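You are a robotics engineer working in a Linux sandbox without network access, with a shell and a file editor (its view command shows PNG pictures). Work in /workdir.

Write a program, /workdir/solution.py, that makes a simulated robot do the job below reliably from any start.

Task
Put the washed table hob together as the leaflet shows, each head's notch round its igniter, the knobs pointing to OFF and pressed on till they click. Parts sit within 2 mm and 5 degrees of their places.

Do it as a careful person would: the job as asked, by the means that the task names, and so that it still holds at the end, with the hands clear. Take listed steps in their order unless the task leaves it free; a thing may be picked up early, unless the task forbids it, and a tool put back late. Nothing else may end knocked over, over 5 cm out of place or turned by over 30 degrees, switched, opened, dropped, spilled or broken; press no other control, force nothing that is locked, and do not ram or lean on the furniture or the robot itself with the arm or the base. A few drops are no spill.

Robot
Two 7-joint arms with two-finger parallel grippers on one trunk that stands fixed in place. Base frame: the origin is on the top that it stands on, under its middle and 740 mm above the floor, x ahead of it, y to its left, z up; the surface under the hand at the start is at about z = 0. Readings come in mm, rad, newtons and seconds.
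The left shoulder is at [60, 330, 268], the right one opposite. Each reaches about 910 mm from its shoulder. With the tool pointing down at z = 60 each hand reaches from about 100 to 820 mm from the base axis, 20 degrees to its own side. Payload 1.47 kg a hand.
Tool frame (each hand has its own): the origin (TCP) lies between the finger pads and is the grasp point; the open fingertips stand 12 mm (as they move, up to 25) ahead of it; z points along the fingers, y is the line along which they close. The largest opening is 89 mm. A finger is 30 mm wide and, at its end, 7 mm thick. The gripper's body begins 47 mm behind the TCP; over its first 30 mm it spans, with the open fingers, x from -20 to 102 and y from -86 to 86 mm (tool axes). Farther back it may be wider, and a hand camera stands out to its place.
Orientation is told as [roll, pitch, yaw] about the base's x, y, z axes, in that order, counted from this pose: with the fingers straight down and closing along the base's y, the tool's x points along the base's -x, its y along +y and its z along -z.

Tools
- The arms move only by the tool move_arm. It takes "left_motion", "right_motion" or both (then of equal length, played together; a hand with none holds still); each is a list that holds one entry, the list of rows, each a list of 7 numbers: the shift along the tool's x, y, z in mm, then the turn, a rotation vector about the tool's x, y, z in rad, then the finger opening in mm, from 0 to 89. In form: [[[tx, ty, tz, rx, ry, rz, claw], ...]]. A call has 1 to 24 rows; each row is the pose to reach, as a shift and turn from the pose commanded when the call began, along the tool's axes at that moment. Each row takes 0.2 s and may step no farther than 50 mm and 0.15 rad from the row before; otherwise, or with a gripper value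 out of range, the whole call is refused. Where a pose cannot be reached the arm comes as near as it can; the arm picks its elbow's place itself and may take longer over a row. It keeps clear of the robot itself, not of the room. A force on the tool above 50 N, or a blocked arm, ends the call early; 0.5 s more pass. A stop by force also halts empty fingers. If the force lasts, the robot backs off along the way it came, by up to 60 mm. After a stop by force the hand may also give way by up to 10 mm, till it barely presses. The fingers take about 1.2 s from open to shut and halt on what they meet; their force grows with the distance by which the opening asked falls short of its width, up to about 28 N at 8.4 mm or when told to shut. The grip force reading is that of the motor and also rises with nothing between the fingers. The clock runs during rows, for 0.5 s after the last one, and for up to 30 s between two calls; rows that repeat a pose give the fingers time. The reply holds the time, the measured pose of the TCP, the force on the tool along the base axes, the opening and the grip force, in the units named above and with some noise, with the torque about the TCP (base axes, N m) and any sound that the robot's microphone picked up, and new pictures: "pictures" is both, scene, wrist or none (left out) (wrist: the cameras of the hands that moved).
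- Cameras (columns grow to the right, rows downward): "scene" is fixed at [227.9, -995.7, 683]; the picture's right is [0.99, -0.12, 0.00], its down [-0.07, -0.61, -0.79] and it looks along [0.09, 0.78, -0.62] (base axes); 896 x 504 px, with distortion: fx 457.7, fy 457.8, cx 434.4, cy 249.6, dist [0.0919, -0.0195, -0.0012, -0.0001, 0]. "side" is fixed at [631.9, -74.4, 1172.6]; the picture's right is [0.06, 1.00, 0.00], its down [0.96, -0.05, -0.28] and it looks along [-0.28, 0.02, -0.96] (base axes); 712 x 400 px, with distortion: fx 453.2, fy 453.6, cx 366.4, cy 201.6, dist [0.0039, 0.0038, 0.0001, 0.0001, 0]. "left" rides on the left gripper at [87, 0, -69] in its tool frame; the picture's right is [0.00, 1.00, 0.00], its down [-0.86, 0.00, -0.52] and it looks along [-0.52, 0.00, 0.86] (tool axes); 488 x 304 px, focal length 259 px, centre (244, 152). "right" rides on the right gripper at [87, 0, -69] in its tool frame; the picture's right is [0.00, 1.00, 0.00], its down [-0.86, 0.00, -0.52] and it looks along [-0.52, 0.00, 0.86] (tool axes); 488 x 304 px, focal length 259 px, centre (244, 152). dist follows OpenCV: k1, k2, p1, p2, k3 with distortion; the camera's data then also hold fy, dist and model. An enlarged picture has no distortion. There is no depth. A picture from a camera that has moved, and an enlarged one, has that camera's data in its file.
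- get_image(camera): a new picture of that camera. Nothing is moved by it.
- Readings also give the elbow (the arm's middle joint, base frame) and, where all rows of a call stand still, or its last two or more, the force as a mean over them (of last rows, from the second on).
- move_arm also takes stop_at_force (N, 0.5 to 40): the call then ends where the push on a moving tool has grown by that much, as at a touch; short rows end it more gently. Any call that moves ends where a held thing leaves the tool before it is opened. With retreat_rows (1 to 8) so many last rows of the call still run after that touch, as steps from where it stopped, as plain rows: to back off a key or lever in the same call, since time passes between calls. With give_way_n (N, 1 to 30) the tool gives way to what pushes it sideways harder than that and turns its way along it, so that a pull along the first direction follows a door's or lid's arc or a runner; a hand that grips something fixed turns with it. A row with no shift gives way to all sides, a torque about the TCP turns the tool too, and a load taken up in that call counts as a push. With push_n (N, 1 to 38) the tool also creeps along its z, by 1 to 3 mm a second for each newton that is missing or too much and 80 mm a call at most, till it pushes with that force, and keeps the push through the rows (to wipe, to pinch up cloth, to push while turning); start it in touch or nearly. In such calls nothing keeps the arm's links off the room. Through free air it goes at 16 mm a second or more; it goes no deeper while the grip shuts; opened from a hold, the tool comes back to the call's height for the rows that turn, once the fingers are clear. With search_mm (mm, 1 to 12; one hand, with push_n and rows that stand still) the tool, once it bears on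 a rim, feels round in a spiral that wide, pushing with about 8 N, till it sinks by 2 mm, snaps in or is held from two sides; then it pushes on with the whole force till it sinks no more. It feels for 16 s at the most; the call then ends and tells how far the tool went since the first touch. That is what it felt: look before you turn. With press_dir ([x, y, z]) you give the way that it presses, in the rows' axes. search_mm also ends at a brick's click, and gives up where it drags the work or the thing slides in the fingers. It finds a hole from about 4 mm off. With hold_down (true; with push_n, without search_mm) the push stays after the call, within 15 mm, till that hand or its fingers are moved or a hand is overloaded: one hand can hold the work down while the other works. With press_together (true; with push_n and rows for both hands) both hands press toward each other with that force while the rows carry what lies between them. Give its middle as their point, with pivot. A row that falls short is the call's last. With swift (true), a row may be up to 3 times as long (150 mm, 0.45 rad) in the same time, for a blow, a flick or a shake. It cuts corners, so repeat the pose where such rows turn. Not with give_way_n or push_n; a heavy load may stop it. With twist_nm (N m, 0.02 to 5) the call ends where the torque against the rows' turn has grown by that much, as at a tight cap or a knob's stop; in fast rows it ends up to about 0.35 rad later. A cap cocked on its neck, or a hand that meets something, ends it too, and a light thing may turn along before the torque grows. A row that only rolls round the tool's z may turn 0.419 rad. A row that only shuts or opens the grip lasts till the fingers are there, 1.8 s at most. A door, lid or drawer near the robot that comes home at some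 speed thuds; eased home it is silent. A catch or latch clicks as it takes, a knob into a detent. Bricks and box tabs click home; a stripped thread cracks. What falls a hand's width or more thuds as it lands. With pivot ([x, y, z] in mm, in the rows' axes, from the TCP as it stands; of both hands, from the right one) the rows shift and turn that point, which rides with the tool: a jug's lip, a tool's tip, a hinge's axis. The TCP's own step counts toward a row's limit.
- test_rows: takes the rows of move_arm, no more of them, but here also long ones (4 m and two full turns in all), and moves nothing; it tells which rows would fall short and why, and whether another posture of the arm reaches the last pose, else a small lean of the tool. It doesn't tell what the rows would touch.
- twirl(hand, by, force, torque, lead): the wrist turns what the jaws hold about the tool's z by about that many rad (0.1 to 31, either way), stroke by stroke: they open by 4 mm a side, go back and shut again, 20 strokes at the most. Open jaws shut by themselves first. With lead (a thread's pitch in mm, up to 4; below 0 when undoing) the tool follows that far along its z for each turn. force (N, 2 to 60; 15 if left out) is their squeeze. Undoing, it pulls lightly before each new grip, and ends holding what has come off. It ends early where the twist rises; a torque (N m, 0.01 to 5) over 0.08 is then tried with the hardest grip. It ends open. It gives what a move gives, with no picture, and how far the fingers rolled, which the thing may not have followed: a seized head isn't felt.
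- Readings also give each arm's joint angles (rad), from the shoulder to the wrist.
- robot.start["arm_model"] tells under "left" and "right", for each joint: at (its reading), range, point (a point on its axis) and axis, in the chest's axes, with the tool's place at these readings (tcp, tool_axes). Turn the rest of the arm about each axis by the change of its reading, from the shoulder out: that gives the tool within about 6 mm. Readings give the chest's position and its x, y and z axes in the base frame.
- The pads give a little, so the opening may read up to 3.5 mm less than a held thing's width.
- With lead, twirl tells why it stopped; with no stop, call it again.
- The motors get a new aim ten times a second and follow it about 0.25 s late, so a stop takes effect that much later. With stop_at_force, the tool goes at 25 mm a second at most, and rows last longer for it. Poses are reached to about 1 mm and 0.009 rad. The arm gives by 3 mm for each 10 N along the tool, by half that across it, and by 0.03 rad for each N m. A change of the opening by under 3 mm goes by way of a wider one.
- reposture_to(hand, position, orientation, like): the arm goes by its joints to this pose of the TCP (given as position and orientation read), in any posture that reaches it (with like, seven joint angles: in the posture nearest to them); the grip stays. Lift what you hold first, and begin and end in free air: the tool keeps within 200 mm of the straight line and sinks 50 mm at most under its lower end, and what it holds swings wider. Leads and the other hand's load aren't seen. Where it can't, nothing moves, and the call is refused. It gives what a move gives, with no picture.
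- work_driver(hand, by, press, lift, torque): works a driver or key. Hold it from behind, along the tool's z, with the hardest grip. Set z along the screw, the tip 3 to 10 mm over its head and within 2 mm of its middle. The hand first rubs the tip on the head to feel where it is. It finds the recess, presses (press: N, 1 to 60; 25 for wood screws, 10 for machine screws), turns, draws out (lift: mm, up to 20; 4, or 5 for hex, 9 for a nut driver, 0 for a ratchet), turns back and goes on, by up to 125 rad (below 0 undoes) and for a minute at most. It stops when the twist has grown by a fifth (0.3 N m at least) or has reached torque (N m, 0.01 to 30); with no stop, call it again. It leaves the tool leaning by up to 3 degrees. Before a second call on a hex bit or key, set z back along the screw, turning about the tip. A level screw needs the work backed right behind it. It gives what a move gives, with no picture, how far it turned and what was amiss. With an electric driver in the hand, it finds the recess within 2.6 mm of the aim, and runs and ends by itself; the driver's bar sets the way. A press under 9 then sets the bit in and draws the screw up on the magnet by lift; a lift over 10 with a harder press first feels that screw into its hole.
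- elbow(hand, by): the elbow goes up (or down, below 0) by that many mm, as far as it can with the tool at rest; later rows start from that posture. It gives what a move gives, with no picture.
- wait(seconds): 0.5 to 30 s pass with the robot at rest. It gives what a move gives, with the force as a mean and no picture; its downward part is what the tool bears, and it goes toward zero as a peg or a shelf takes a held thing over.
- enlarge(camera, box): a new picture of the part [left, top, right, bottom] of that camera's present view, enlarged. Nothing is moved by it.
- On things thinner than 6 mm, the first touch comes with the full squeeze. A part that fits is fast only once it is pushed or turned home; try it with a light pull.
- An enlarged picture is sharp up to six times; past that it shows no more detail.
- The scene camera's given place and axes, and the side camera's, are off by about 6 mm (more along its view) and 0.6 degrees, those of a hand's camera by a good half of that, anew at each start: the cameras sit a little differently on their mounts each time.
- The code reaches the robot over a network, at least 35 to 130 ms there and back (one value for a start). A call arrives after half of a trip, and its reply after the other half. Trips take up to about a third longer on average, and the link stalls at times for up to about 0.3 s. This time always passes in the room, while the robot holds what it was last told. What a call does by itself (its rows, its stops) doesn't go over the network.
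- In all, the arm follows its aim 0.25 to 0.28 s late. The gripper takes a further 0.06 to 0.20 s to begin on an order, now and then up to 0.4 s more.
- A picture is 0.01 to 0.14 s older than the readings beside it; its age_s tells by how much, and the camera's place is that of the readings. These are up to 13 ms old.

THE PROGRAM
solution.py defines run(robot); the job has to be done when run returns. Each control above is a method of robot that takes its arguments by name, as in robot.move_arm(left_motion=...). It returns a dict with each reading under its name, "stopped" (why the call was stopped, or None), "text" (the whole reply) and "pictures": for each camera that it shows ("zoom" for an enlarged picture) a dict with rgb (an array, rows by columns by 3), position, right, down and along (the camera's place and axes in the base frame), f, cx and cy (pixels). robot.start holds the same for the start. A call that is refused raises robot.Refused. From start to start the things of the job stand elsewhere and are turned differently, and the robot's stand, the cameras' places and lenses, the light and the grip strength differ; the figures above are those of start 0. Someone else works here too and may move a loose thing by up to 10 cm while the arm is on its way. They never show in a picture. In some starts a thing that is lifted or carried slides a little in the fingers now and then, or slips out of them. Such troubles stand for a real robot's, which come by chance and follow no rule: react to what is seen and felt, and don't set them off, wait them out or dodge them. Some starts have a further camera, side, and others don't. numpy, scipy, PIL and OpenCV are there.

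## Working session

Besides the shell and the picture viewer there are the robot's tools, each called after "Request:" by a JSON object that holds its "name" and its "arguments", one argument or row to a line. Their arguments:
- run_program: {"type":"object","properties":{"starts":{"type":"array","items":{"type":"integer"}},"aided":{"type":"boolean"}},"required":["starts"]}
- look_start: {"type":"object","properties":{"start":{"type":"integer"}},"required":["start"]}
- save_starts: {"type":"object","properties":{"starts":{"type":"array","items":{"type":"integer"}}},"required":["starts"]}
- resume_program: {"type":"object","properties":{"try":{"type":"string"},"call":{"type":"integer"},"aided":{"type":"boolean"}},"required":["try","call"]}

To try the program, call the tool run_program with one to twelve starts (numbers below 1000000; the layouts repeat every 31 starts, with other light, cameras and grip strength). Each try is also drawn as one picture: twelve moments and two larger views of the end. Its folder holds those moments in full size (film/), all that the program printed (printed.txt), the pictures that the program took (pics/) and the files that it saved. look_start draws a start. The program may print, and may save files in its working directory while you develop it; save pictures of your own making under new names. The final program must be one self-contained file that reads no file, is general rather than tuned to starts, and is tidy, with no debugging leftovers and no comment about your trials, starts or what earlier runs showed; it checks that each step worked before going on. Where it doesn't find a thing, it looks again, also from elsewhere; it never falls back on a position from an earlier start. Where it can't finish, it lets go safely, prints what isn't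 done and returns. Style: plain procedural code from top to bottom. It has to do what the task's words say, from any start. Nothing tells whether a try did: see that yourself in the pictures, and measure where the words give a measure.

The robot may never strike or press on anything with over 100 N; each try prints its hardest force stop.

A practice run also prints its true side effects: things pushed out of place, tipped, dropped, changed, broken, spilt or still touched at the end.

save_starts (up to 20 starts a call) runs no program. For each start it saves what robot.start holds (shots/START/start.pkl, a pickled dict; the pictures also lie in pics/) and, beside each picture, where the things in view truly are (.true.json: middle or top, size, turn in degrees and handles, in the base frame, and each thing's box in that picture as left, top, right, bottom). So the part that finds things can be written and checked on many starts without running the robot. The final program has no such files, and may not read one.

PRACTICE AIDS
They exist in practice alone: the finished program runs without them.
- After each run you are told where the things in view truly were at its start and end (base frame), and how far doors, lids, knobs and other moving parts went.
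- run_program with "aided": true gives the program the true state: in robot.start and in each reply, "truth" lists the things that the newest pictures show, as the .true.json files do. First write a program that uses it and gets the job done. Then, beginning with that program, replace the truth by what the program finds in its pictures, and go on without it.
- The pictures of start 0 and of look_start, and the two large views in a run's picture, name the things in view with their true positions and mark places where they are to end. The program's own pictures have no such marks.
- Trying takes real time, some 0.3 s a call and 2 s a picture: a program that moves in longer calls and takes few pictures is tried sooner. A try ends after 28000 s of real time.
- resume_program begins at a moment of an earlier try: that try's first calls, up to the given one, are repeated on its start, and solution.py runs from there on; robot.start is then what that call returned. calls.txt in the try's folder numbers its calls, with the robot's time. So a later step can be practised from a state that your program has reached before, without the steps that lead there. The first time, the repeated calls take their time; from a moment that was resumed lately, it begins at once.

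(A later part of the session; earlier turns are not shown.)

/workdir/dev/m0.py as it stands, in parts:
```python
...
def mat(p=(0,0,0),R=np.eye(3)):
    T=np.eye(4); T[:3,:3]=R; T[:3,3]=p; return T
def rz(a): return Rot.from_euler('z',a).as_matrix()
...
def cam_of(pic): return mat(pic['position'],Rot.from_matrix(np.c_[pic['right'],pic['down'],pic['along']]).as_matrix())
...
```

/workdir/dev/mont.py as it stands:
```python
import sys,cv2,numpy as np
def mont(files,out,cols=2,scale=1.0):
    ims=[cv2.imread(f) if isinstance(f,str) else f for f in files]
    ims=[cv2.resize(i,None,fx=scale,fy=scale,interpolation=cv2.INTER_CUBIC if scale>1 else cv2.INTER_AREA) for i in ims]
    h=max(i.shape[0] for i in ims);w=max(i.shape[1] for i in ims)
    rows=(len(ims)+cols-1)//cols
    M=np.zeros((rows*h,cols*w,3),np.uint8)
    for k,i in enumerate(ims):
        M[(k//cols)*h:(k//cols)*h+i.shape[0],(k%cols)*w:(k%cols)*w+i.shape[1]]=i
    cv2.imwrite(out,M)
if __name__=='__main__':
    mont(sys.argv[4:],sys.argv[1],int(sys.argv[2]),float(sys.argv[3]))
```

View /workdir/view/a.png

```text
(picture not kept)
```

```bash
cd /workdir; cat > dev/meas.py <<'E'
import sys,pickle,numpy as np,cv2,glob
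sys.path.insert(0,'/workdir/dev')
from m0 import *
from mont import mont
from scipy.optimize import least_squares
from scipy.ndimage import map_coordinates
def load(f):
    v=pickle.load(open(f,'rb')); v['cam']=cam_of(v); v['name']=f.split('/')[-1][:-4]
    v['img']=cv2.GaussianBlur(v['rgb'].astype('f4'),(0,0),.7); return v
def hoop(r,z,x=0,y=0,n=72,a0=0,a1=TAU):
    a=a0+(np.arange(n)+.5)/n*(a1-a0)
    return np.c_[x+r*np.cos(a),y+r*np.sin(a),np.full(n,z),-np.sin(a),np.cos(a),np.zeros(n)]
def rod(a,b,n=8):
    a=np.array(a,float);b=np.array(b,float);t=(np.arange(n)+.5)[:,None]/n
    return np.c_[a+(b-a)*t,np.tile((b-a)/np.linalg.norm(b-a),(n,1))]
def fixT(c): return mat(c[:3],Rot.from_rotvec(np.array(c[3:])/200).as_matrix())
def pr(v,C,P):
    q=(P-C[:3,3])@C[:3,:3]; return q[...,:2]/q[...,2:]*v['f']+[v['cx']-.5,v['cy']-.5]
def hidden(P,c,solids,boxes=()):
    d=c-P; d/=np.linalg.norm(d,axis=1)[:,None]; Q=P[:,None]+d[:,None]*np.r_[.6,np.arange(1,70,1.)][None,:,None]
    h=np.zeros(len(P),bool)
    for x,y,r0,r1,z0,z1 in solids:
        r=np.hypot(Q[...,0]-x,Q[...,1]-y); h|=((r>r0+.1)&(r<r1-.1)&(Q[...,2]>z0+.1)&(Q[...,2]<z1-.1)).any(1)
    for a,lo,hi in boxes:
        q=Q@rz(a); h|=((q>np.array(lo)+.1)&(q<np.array(hi)-.1)).all(2).any(1)
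    return h
def fingers(v,P):
    Ti=np.linalg.inv(v['tool']); q=P@Ti[:3,:3].T+Ti[:3,3]; c=v['mount'][:3,3]
    Q=c+(q-c)[:,None]*(np.linspace(50,135,40)[None,:,None]/np.linalg.norm(q-c,axis=1)[:,None,None])
    return ((abs(Q[...,0])<21)&(abs(Q[...,1])>v['width']/2-6)&(abs(Q[...,1])<v['width']/2+30)&(Q[...,2]<18)).any(1)
def bundle(views,model,par,free,reach=(3,1.5,1,.6,.5),draw=None,cols=4):
    """par: dict with x,y,yaw and <hand>0..5"""
    def geo(p,v):
        E,so,bx=model(p); O=mat([p['x'],p['y'],0],rz(np.radians(p['yaw'])))
        return E,so,bx,O,np.linalg.inv(O)@v['cam']@fixT([p[v['hand']+str(i)] for i in range(6)])
    for rc in reach:
        obs=[]
        for v in views:
            E,so,bx,O,C=geo(par,v); u=pr(v,C,E[:,:3]); t=pr(v,C,E[:,:3]+.1*E[:,3:])-u
            n=np.c_[-t[:,1],t[:,0]]/np.linalg.norm(t,axis=1)[:,None]
            ok=(u>4).all(1)&(u<[483,299]).all(1)&~hidden(E[:,:3],C[:3,3],so,bx)&~fingers(v,E[:,:3]@O[:3,:3].T+O[:3,3])
            ppm=v['f']/np.median(((E[:,:3]-C[:3,3])@C[:3,2])[ok]) if ok.any() else 1
            L=max(rc*ppm,1.5); s=np.arange(-L-1,L+1.01,.25)
            G=u[:,None]+n[:,None]*s[None,:,None]; pf=0
            for k in (-1,0,1):
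                H=G+k*np.c_[n[:,1],-n[:,0]][:,None]
                pf=pf+cv2.remap(v['img'],H[...,0].astype('f4'),H[...,1].astype('f4'),cv2.INTER_CUBIC)/3
            g=np.linalg.norm(pf[:,4:]-pf[:,:-4],axis=2); s=s[2:-2]
            pk=np.zeros_like(g,bool); pk[:,1:-1]=(g[:,1:-1]>=g[:,2:])&(g[:,1:-1]>g[:,:-2])
            sc=np.sqrt(g)*pk*np.exp(-.5*(s/L*1.3)**2); j=sc.argmax(1); i=np.arange(len(j))
            ok&=(g[i,j]>4)&(sc[i,j]>0)
            obs.append((v,ok,(u+n*s[j][:,None])[ok],n[ok],ppm,u))
        def res(x):
            p=dict(par,**dict(zip(free,x))); out=[]
            E,so,bx=model(p); Oi=np.linalg.inv(mat([p['x'],p['y'],0],rz(np.radians(p['yaw']))))
            for v,ok,m,n,ppm,_ in obs:
                C=Oi@v['cam']@fixT([p[v['hand']+str(i)] for i in range(6)]); out.append(((pr(v,C,E[ok,:3])-m)*n).sum(1)/np.hypot(1,.12*ppm))
            return np.r_[np.concatenate(out),.05*(x-x0)]
        x0=np.array([par[k] for k in free],float)
        r=least_squares(res,x0,loss='cauchy',f_scale=max(.4,rc/2),max_nfev=12); par.update(zip(free,map(float,r.x)))
    print('median px',np.median(abs(r.fun)).round(3),len(r.fun),{k:round(par[k],2) for k in free})
    if draw:
        ims=[]
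        for v,ok,m,n,ppm,u in obs:
            E,so,bx,O,C=geo(par,v); u=pr(v,C,E[:,:3]); im=cv2.resize(v['rgb'][:,:,::-1],None,fx=2,fy=2,interpolation=cv2.INTER_CUBIC)
            vis=~hidden(E[:,:3],C[:3,3],so,bx)
            for q,o in zip(u[vis],ok[vis]):
                if abs(q).max()<2000: cv2.circle(im,tuple(np.round((q+.5)*2*4-2).astype(int)),4,(0,255,0) if o else (0,0,255),-1,cv2.LINE_AA,2)
            ims.append(im if 'hob' in v['name'] and 'knob' not in v['name'] else im[:,140:-140])
        if cols>0: mont(ims,draw,cols,min(1,1900/cols/ims[0].shape[1]))
    return par,obs
E
cat > dev/meas_hob.py <<'E'
from meas import *
import json
def hob(p):
    w,d,z=p['w']/2,p['d']/2,p['top']; E=[rod([-w,-d,z],[w,-d,z],40),rod([-w,d,z],[w,d,z],40),rod([-w,-d,z],[-w,d,z],30),rod([w,-d,z],[w,d,z],30)]; so=[]
    for k in 'LS':
        x,y,R=p[k+'x'],p[k+'y'],p[k+'R']; zt=p['zs']
        E+=[hoop(R-p['ch'],zt,x,y),hoop(R,zt-p['chz'],x,y),hoop(R,z,x,y),hoop(p['bo'],zt,x,y,48)]
        E+=[hoop(p['rt'],p['zi'],x,y-p[k+'i'],12)]
        so+=[(x,y,p['bo']-1.5,R,z-1,zt-p['chz']),(x,y,p['bo'],R-p['ch'],z,zt),(x,y-p[k+'i'],-1,2.2,zt-1,p['zi'])]
        x,y=p[k+'kx'],p[k+'ky']
        E+=[hoop(p['rd'],p['zd'],x,y,40),hoop(p['rd'],z,x,y,40),hoop(p['rp'],p['zp'],x,y,16),hoop(p['rp0'],p['zd'],x,y,16)]
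        so+=[(x,y,-1,p['rd'],z-1,p['zd']),(x,y,-1,p['rp0'],z,p['zp']-.8)]
    return np.vstack(E),so,[]
V=[load(f) for f in sorted(glob.glob('/workdir/runs/007_start0/*.pkl'))]
par=dict(x=276.6,y=-84,yaw=-2,w=350,d=230,top=60,Lx=-85,Ly=25,Sx=85,Sy=25,LR=28,SR=22.5,zs=70,ch=1.7,chz=3,bo=12.5,rt=1.4,zi=80,Li=23.3,Si=18,Lkx=-85,Lky=-90,Skx=85,Sky=-90,rd=11,zd=62.5,rp=2.2,zp=78,rp0=3)
cam=[h+str(i) for h in('left','right') for i in range(6)]; par.update({k:0 for k in cam})
W=[v for v in V if '_hob' in v['name'] and 'knob' not in v['name']]
par,_=bundle(W,hob,par,['x','y','yaw','w','d','top']+cam,reach=(12,8,5,3))
par,_=bundle(W,hob,par,['x','y','yaw','w','d','top','Lx','Ly','Sx','Sy','Lkx','Lky','Skx','Sky','zs']+cam,reach=(6,4,3,2),draw='/workdir/view/a.png',cols=3)
Z=[v for v in V if 'seat' in v['name'] or 'spin' in v['name']]
par,_=bundle(W+Z,hob,par,list(par),reach=(2,1.5,1,.7,.5))
par,_=bundle([v for v in Z if v['hand']=='right'],hob,par,['x'],reach=(.5,),draw='/workdir/view/b.png',cols=4)
json.dump(par,open('/workdir/dev/hobpar.json','w'))
E
cd dev; time python3 meas_hob.py
```

```text
median px 0.714 5590 {'x': 278.46, 'y': -79.6, 'yaw': -2.92, 'w': 327.02, 'd': 208.31, 'top': 63.99, 'left0': 1.78, 'left1': 2.98, 'left2': 4.16, 'left3': 0.15, 'left4': -1.02, 'left5': 4.0, 'right0': -0.55, 'right1': 1.01, 'right2': 8.3, 'right3': 3.29, 'right4': -1.12, 'right5': 1.96}
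median px 0.341 5688 {'x': 275.73, 'y': -84.06, 'yaw': -1.54, 'w': 347.11, 'd': 225.72, 'top': 61.78, 'Lx': -86.11, 'Ly': 30.28, 'Sx': 92.43, 'Sy': 30.22, 'Lkx': -85.28, 'Lky': -88.07, 'Skx': 91.99, 'Sky': -88.55, 'zs': 71.5, 'left0': -1.93, 'left1': 2.66, 'left2': -7.75, 'left3': -0.2, 'left4': 1.59, 'left5': -0.18, 'right0': -1.63, 'right1': -1.95, 'right2': -2.83, 'right3': 1.35, 'right4': -0.41, 'right5': -2.49}
median px 0.258 10258 {'x': 275.63, 'y': -84.41, 'yaw': -2.2, 'w': 356.69, 'd': 231.67, 'top': 62.04, 'Lx': -88.48, 'Ly': 31.09, 'Sx': 95.11, 'Sy': 31.17, 'LR': 29.0, 'SR': 23.27, 'zs': 72.41, 'ch': 2.03, 'chz': 2.2, 'bo': 12.94, 'rt': 1.57, 'zi': 80.52, 'Li': 24.47, 'Si': 18.7, 'Lkx': -88.29, 'Lky': -90.19, 'Skx': 95.07, 'Sky': -90.1, 'rd': 11.22, 'zd': 64.83, 'rp': 2.42, 'zp': 77.89, 'rp0': 2.88, 'left0': -0.3, 'left1': 2.32, 'left2': -16.11, 'left3': -0.54, 'left4': 0.43, 'left5': 1.81, 'right0': -0.96, 'right1': -2.73, 'right2': -11.14, 'right3': 0.82, 'right4': -0.87, 'right5': -0.29}
median px 0.262 2455 {'x': 275.61}
real	0m14.066s
user	0m19.785s
sys	0m0.465s
```

View /workdir/view/b.png

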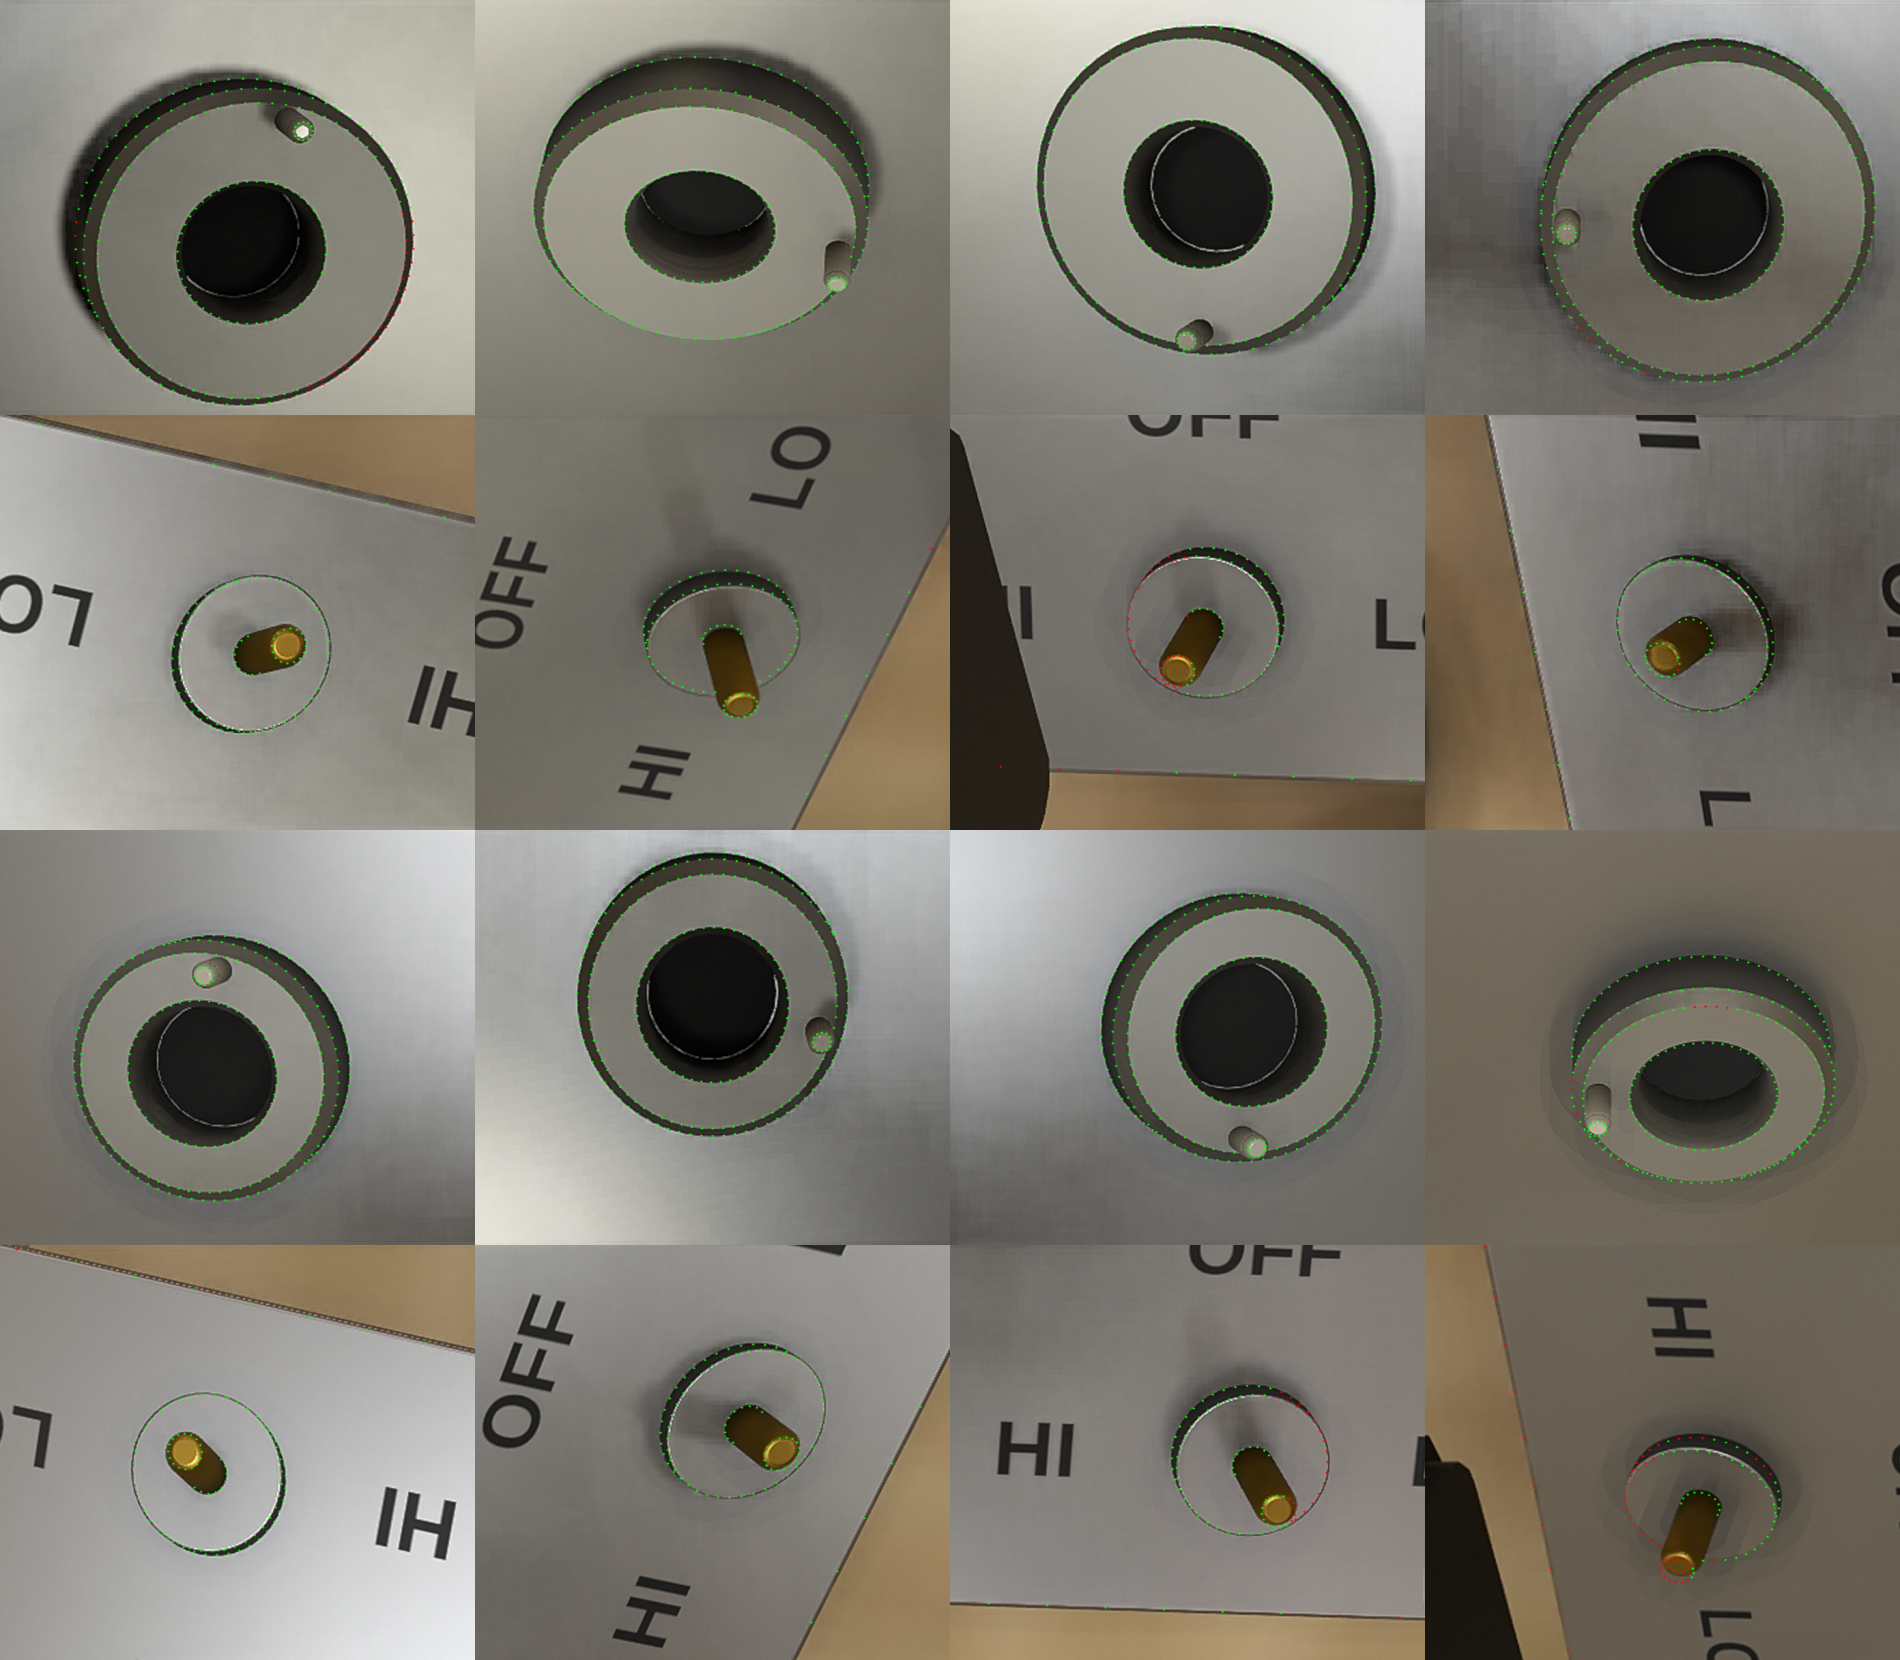

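```bash
cd /workdir/dev; cat >> meas.py <<'E'
def load5(n):
    v=load(f'/workdir/runs/005_start0/{n}.pkl'); m=pickle.load(open('/workdir/runs/007_start0/right_hob0.pkl','rb'))['mount']
    v.update(hand='right',mount=m,tool=v['cam']@np.linalg.inv(m),width=89); return v
E
python3 - <<'E'
s=open('meas_hob.py').read()
s=s[:s.index("par,_=bundle(W,hob")]+'''
par=json.load(open('hobpar.json'))
Z=[v for v in V if 'seat' in v['name'] or 'spin' in v['name']]
F=[load5(n) for n in 'hob b1_top b1_obl s1_top s1_obl b2_top s2_top'.split()]
for k in 'w d Lx Ly Sx Sy LR SR Li Si Lkx Lky Skx Sky bo rd'.split(): par[k]*=350/356.69
par['left2']+=5.5; par['right2']+=5.5
par,_=bundle(W+Z+F,hob,par,['x','y','yaw']+cam,reach=(4,3,2))
par,_=bundle(W+Z+F,hob,par,list(par),reach=(2,1.5,1,.7,.5,.5,.5))
json.dump(par,open('/workdir/dev/hobpar2.json','w'))
'''
open('meas_hob2.py','w').write(s)
E
python3 meas_hob2.py
```

```text
median px 0.389 12029 {'x': 275.74, 'y': -84.2, 'yaw': -1.67, 'left0': -1.48, 'left1': 2.47, 'left2': -10.57, 'left3': -0.43, 'left4': 1.25, 'left5': 0.07, 'right0': -1.8, 'right1': -2.47, 'right2': -5.67, 'right3': 0.9, 'right4': -0.32, 'right5': -2.11}
median px 0.266 12096 {'x': 275.61, 'y': -83.95, 'yaw': -1.84, 'w': 344.04, 'd': 223.58, 'top': 61.79, 'Lx': -85.19, 'Ly': 29.96, 'Sx': 91.83, 'Sy': 30.01, 'LR': 27.95, 'SR': 22.43, 'zs': 71.9, 'ch': 1.95, 'chz': 2.13, 'bo': 12.48, 'rt': 1.51, 'zi': 79.73, 'Li': 23.6, 'Si': 18.04, 'Lkx': -85.07, 'Lky': -87.0, 'Skx': 91.8, 'Sky': -86.97, 'rd': 10.83, 'zd': 64.54, 'rp': 2.29, 'zp': 76.93, 'rp0': 2.8, 'left0': -1.15, 'left1': 2.15, 'left2': -5.17, 'left3': -0.54, 'left4': 1.04, 'left5': 0.72, 'right0': -1.5, 'right1': -2.51, 'right2': -0.35, 'right3': 0.95, 'right4': -0.48, 'right5': -1.47}
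```

```bash
cd /workdir/dev; cat >> meas_hob2.py <<'E'
par.update(top=62,zs=72,Lx=-85,Sx=92,Ly=30,Sy=30,Lkx=-85,Skx=92,Lky=-87,Sky=-87)
par,_=bundle(W+Z+F,hob,par,[k for k in par if k not in 'top zs Lx Sx Ly Sy Lkx Skx Lky Sky'.split()],reach=(1,.7,.5,.5,.5))
json.dump(par,open('/workdir/dev/hobpar2.json','w'))
E
python3 meas_hob2.py | tail -1
cat > meas_parts.py <<'E'
from meas import *
import json
hp=json.load(open('hobpar2.json')); cam={k:v for k,v in hp.items() if k[:4] in('left','righ')}
def views(n,old=None):
    V=[load(f) for f in sorted(glob.glob(f'/workdir/runs/007_start0/*_{n}?.pkl'))]
    if old: V+=[load5(old+'_top'),load5(old+'_obl')]
    return V
def head(p):
    R,b=p['R'],p['rb']; a=np.arcsin(p['nw']/R)+.03; ro=np.sqrt(R*R-p['nw']**2); z=p['z1']
    E=[hoop(R,z,a0=a,a1=TAU-a),hoop(R,p['z0'],a0=a,a1=TAU-a),hoop(b,z),hoop(p['rb2'],p['z2']),hoop(p['rk'],p['z2']),rod([p['nd'],-p['nw'],z],[p['nd'],p['nw'],z]),rod([p['nd'],-p['nw'],z],[ro,-p['nw'],z]),rod([p['nd'],p['nw'],z],[ro,p['nw'],z])]
    return np.vstack(E),[(0,0,-1,R,p['z0'],z),(0,0,-1,b-.3,z-1,p['z2']-.7)],[]
def ring(p):
    return np.vstack([hoop(p['R'],p['z1']),hoop(p['R'],p['z0']),hoop(p['ri'],p['z1']),hoop(p['ri0'],p['z0']),hoop(p['ri2'],p['z2'])]),[(0,0,p['ri2'],p['R'],0,p['z2']),(0,0,p['ri'],p['R'],0,p['z1'])],[]
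def cap(p):
    return np.vstack([hoop(p['R'],p['z1']),hoop(p['R'],p['z0'])]),[(0,0,-1,p['R'],p['z0'],p['z1']),(0,0,-1,p['R']*.6,p['z0'],p['z1']+2)],[]
def dish(p):
    return np.vstack([hoop(p['R'],p['z1']),hoop(p['R0'],p['z0']),hoop(p['Ri'],p['z1']),hoop(p['h'],p['zh']),hoop(p['h'],p['zh0'])]),[(0,0,p['Ri'],p['R0'],0,p['z1']),(0,0,p['h'],p['R0'],0,p['zh'])],[]
def sup(p):
    E=[hoop(p['R'],p['z1']),hoop(p['R'],p['z0']),hoop(p['Ri'],p['z1']),hoop(p['Ri'],p['z0'])]; B=[]; t=p['t']
    for k in range(4):
        a=np.pi/4+k*np.pi/2; A=[]
        for s in(-t,t):
            A+=[rod([p['a0'],s,p['zt']],[p['a1'],s,p['zt']],12),rod([p['a0'],s,p['zb']],[p['l0'],s,p['zb']],12),rod([p['l0'],s,p['z1']],[p['l0'],s,p['zb']],12),rod([p['a1'],s,p['z1']],[p['a1'],s,p['zt']],12)]
        A+=[rod([p['a0'],-t,p['zt']],[p['a0'],t,p['zt']],3),rod([p['a1'],-t,p['zt']],[p['a1'],t,p['zt']],3)]
        A=np.vstack(A); E.append(np.c_[A[:,:3]@rz(a).T,A[:,3:]@rz(a).T]); B+=[(a,[p['a0'],-t,p['zb']],[p['a1'],t,p['zt']]),(a,[p['l0'],-t,0],[p['a1'],t,p['zt']])]
    return np.vstack(E),[(0,0,p['Ri'],p['R'],0,p['z1'])],B
def knob(p):
    l,t,z=p['l'],p['t'],p['zt']; 
    E=[hoop(p['R'],p['z0']),hoop(p['R1'],p['z1']),hoop(p['R2'],p['z2'])]
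    E+=[rod([-l+2,s*t,zz],[l-2,s*t,zz],12) for s in(-1,1) for zz in (z,p['z2'])]+[rod([s*l,-t+2,z],[s*l,t-2,z],5) for s in(-1,1)]
    E+=[rod([p['w0'],s*p['ww'],p['zw']],[p['w1'],s*p['ww'],p['zw']],12) for s in(-1,1)]+[rod([w,-1,p['zw']],[w,1,p['zw']],3) for w in (p['w0'],p['w1'])]
    return np.vstack(E),[(0,0,-1,p['R1'],0,p['z1']),(0,0,-1,p['R2'],0,p['z2'])],[(0,[-l,-t,0],[l,t,z])]
J={'Lhead':(views('large_burner_head','Lhead'),head,dict(x=220,y=-599,yaw=-81,R=28,z0=8,z1=19,rb=16,rb2=15,rk=13.5,z2=24,nw=4.5,nd=19)),
'Shead':(views('small_burner_head'),head,dict(x=428,y=359,yaw=-144,R=22.5,z0=8,z1=19,rb=10.5,rb2=9.5,rk=8,z2=24,nw=4.5,nd=14)),
'Lring':(views('large_flame_ring'),ring,dict(x=327,y=387,yaw=0,R=27,z0=0,z1=12,ri=18,ri0=17,ri2=17,z2=11)),
'Sring':(views('small_flame_ring','Sring'),ring,dict(x=274,y=-444,yaw=0,R=21.5,z0=0,z1=12,ri=12.5,ri0=11.5,ri2=11.5,z2=11)),
'Lcap':(views('large_burner_cap','Lcap'),cap,dict(x=524,y=-576,yaw=0,R=28,z0=5,z1=12)),
'Ldish':(views('large_spill_dish'),dish,dict(x=256,y=232,yaw=0,R=61,R0=61,Ri=59,z0=0,z1=15,h=29,zh=2,zh0=0)),
'Sdish':(views('small_spill_dish','Sdish'),dish,dict(x=210,y=-299,yaw=0,R=52,R0=52,Ri=50,z0=0,z1=15,h=23.5,zh=2,zh0=0)),
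'Lsup':(views('large_pan_support','Lsup'),sup,dict(x=416,y=-390,yaw=-54,R=57,Ri=51,z0=0,z1=6,t=2.5,a0=18,a1=57,l0=51,zt=56,zb=48)),
'Ssup':(views('small_pan_support'),sup,dict(x=442,y=185,yaw=-117,R=48,Ri=42,z0=0,z1=6,t=2.5,a0=18,a1=48,l0=42,zt=56,zb=48)),
'knob':(views('hob_knob0','knob'),knob,dict(x=614,y=-528,yaw=142+90,R=18,z0=0,R1=17,z1=13,R2=15.5,z2=14,l=16.5,t=6,zt=27,zw=28,w0=2,w1=16,ww=1.2))}
for n in sys.argv[1:]:
    V,m,p=J[n]; free=list(p); p.update(cam); print(n)
    p,_=bundle(V,m,p,['x','y','yaw'],reach=(2,1.5))
    p,_=bundle(V,m,p,free,reach=(2,1.5,1,.7,.5,.5) if 'sup' not in n else (3,2.5,2,1.5,1,.7,.7),draw=f'/workdir/view/{n}.png',cols=5)
E
python3 meas_parts.py Lhead Shead Lring Sring Lcap Ldish Sdish Lsup Ssup knob; cd ..; python3 dev/mont.py view/a.png 1 1 view/{Lhead,Sring,Sdish,Lsup,knob}.png
```

```text
median px 0.26 12071 {'x': 275.44, 'y': -83.96, 'yaw': -1.82, 'w': 343.95, 'd': 223.43, 'LR': 27.95, 'SR': 22.44, 'ch': 1.96, 'chz': 2.16, 'bo': 12.48, 'rt': 1.51, 'zi': 79.81, 'Li': 23.61, 'Si': 18.04, 'rd': 10.85, 'zd': 64.54, 'rp': 2.28, 'zp': 76.94, 'rp0': 2.82, 'left0': -1.03, 'left1': 2.25, 'left2': -5.22, 'left3': -0.5, 'left4': 0.96, 'left5': 0.66, 'right0': -1.55, 'right1': -2.51, 'right2': -0.43, 'right3': 0.93, 'right4': -0.45, 'right5': -1.51}
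Lhead
median px 1.25 1526 {'x': 218.99, 'y': -598.81, 'yaw': -82.0}
median px 0.417 1476 {'x': 218.96, 'y': -598.73, 'yaw': -80.73, 'R': 27.53, 'z0': 8.36, 'z1': 18.45, 'rb': 16.64, 'rb2': 15.07, 'rk': 13.43, 'z2': 23.25, 'nw': 3.93, 'nd': 19.14}
Shead
median px 1.131 927 {'x': 426.95, 'y': 359.16, 'yaw': -142.16}
median px 0.265 921 {'x': 426.93, 'y': 359.12, 'yaw': -143.92, 'R': 21.98, 'z0': 8.04, 'z1': 18.76, 'rb': 10.91, 'rb2': 9.6, 'rk': 7.88, 'z2': 23.91, 'nw': 3.98, 'nd': 13.59}
Lring
median px 0.7 846 {'x': 326.19, 'y': 387.48, 'yaw': -0.05}
median px 0.244 840 {'x': 326.14, 'y': 387.41, 'yaw': 3.32, 'R': 26.99, 'z0': -0.04, 'z1': 11.83, 'ri': 18.13, 'ri0': 18.07, 'ri2': 18.13, 'z2': 11.85}
Sring
median px 1.148 1379 {'x': 272.97, 'y': -443.89, 'yaw': 0.11}
median px 0.436 958 {'x': 273.0, 'y': -443.9, 'yaw': -5.48, 'R': 21.45, 'z0': -0.0, 'z1': 11.96, 'ri': 12.67, 'ri0': 12.56, 'ri2': 13.19, 'z2': 9.83}
Lcap
median px 1.312 475 {'x': 523.07, 'y': -575.49, 'yaw': 10.99}
median px 0.534 429 {'x': 522.84, 'y': -575.06, 'yaw': -16.63, 'R': 27.84, 'z0': 5.49, 'z1': 13.13}
Ldish
median px 0.521 851 {'x': 255.06, 'y': 232.76, 'yaw': -0.84}
median px 0.302 834 {'x': 255.03, 'y': 232.73, 'yaw': 19.96, 'R': 60.86, 'R0': 60.9, 'Ri': 58.78, 'z0': -1.71, 'z1': 14.87, 'h': 29.12, 'zh': 2.48, 'zh0': 0.83}
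Sdish
median px 0.294 1419 {'x': 209.21, 'y': -297.82, 'yaw': 7.71}
median px 0.234 1428 {'x': 209.19, 'y': -297.83, 'yaw': 5.18, 'R': 51.94, 'R0': 51.88, 'Ri': 49.89, 'z0': 1.71, 'z1': 14.76, 'h': 23.52, 'zh': 2.25, 'zh0': 1.02}
Lsup
median px 1.062 1744 {'x': 415.16, 'y': -389.26, 'yaw': -54.19}
median px 0.5 1678 {'x': 414.83, 'y': -389.11, 'yaw': -54.21, 'R': 58.29, 'Ri': 53.69, 'z0': 1.43, 'z1': 3.56, 't': 2.86, 'a0': 20.16, 'a1': 60.26, 'l0': 52.13, 'zt': 55.18, 'zb': 47.46}
Ssup
median px 0.767 835 {'x': 441.29, 'y': 185.7, 'yaw': -116.94}
median px 0.474 894 {'x': 441.05, 'y': 185.81, 'yaw': -116.89, 'R': 50.46, 'Ri': 41.98, 'z0': 4.03, 'z1': 4.01, 't': 2.7, 'a0': 20.16, 'a1': 47.34, 'l0': 38.41, 'zt': 55.49, 'zb': 49.6}
knob
median px 1.887 1010 {'x': 613.35, 'y': -527.71, 'yaw': 230.48}
median px 0.386 930 {'x': 613.0, 'y': -527.51, 'yaw': 232.34, 'R': 18.05, 'z0': -0.62, 'R1': 16.4, 'z1': 12.34, 'R2': 14.94, 'z2': 14.4, 'l': 16.06, 't': 5.35, 'zt': 26.79, 'zw': 27.64, 'w0': 2.02, 'w1': 15.9, 'ww': 1.35}
```

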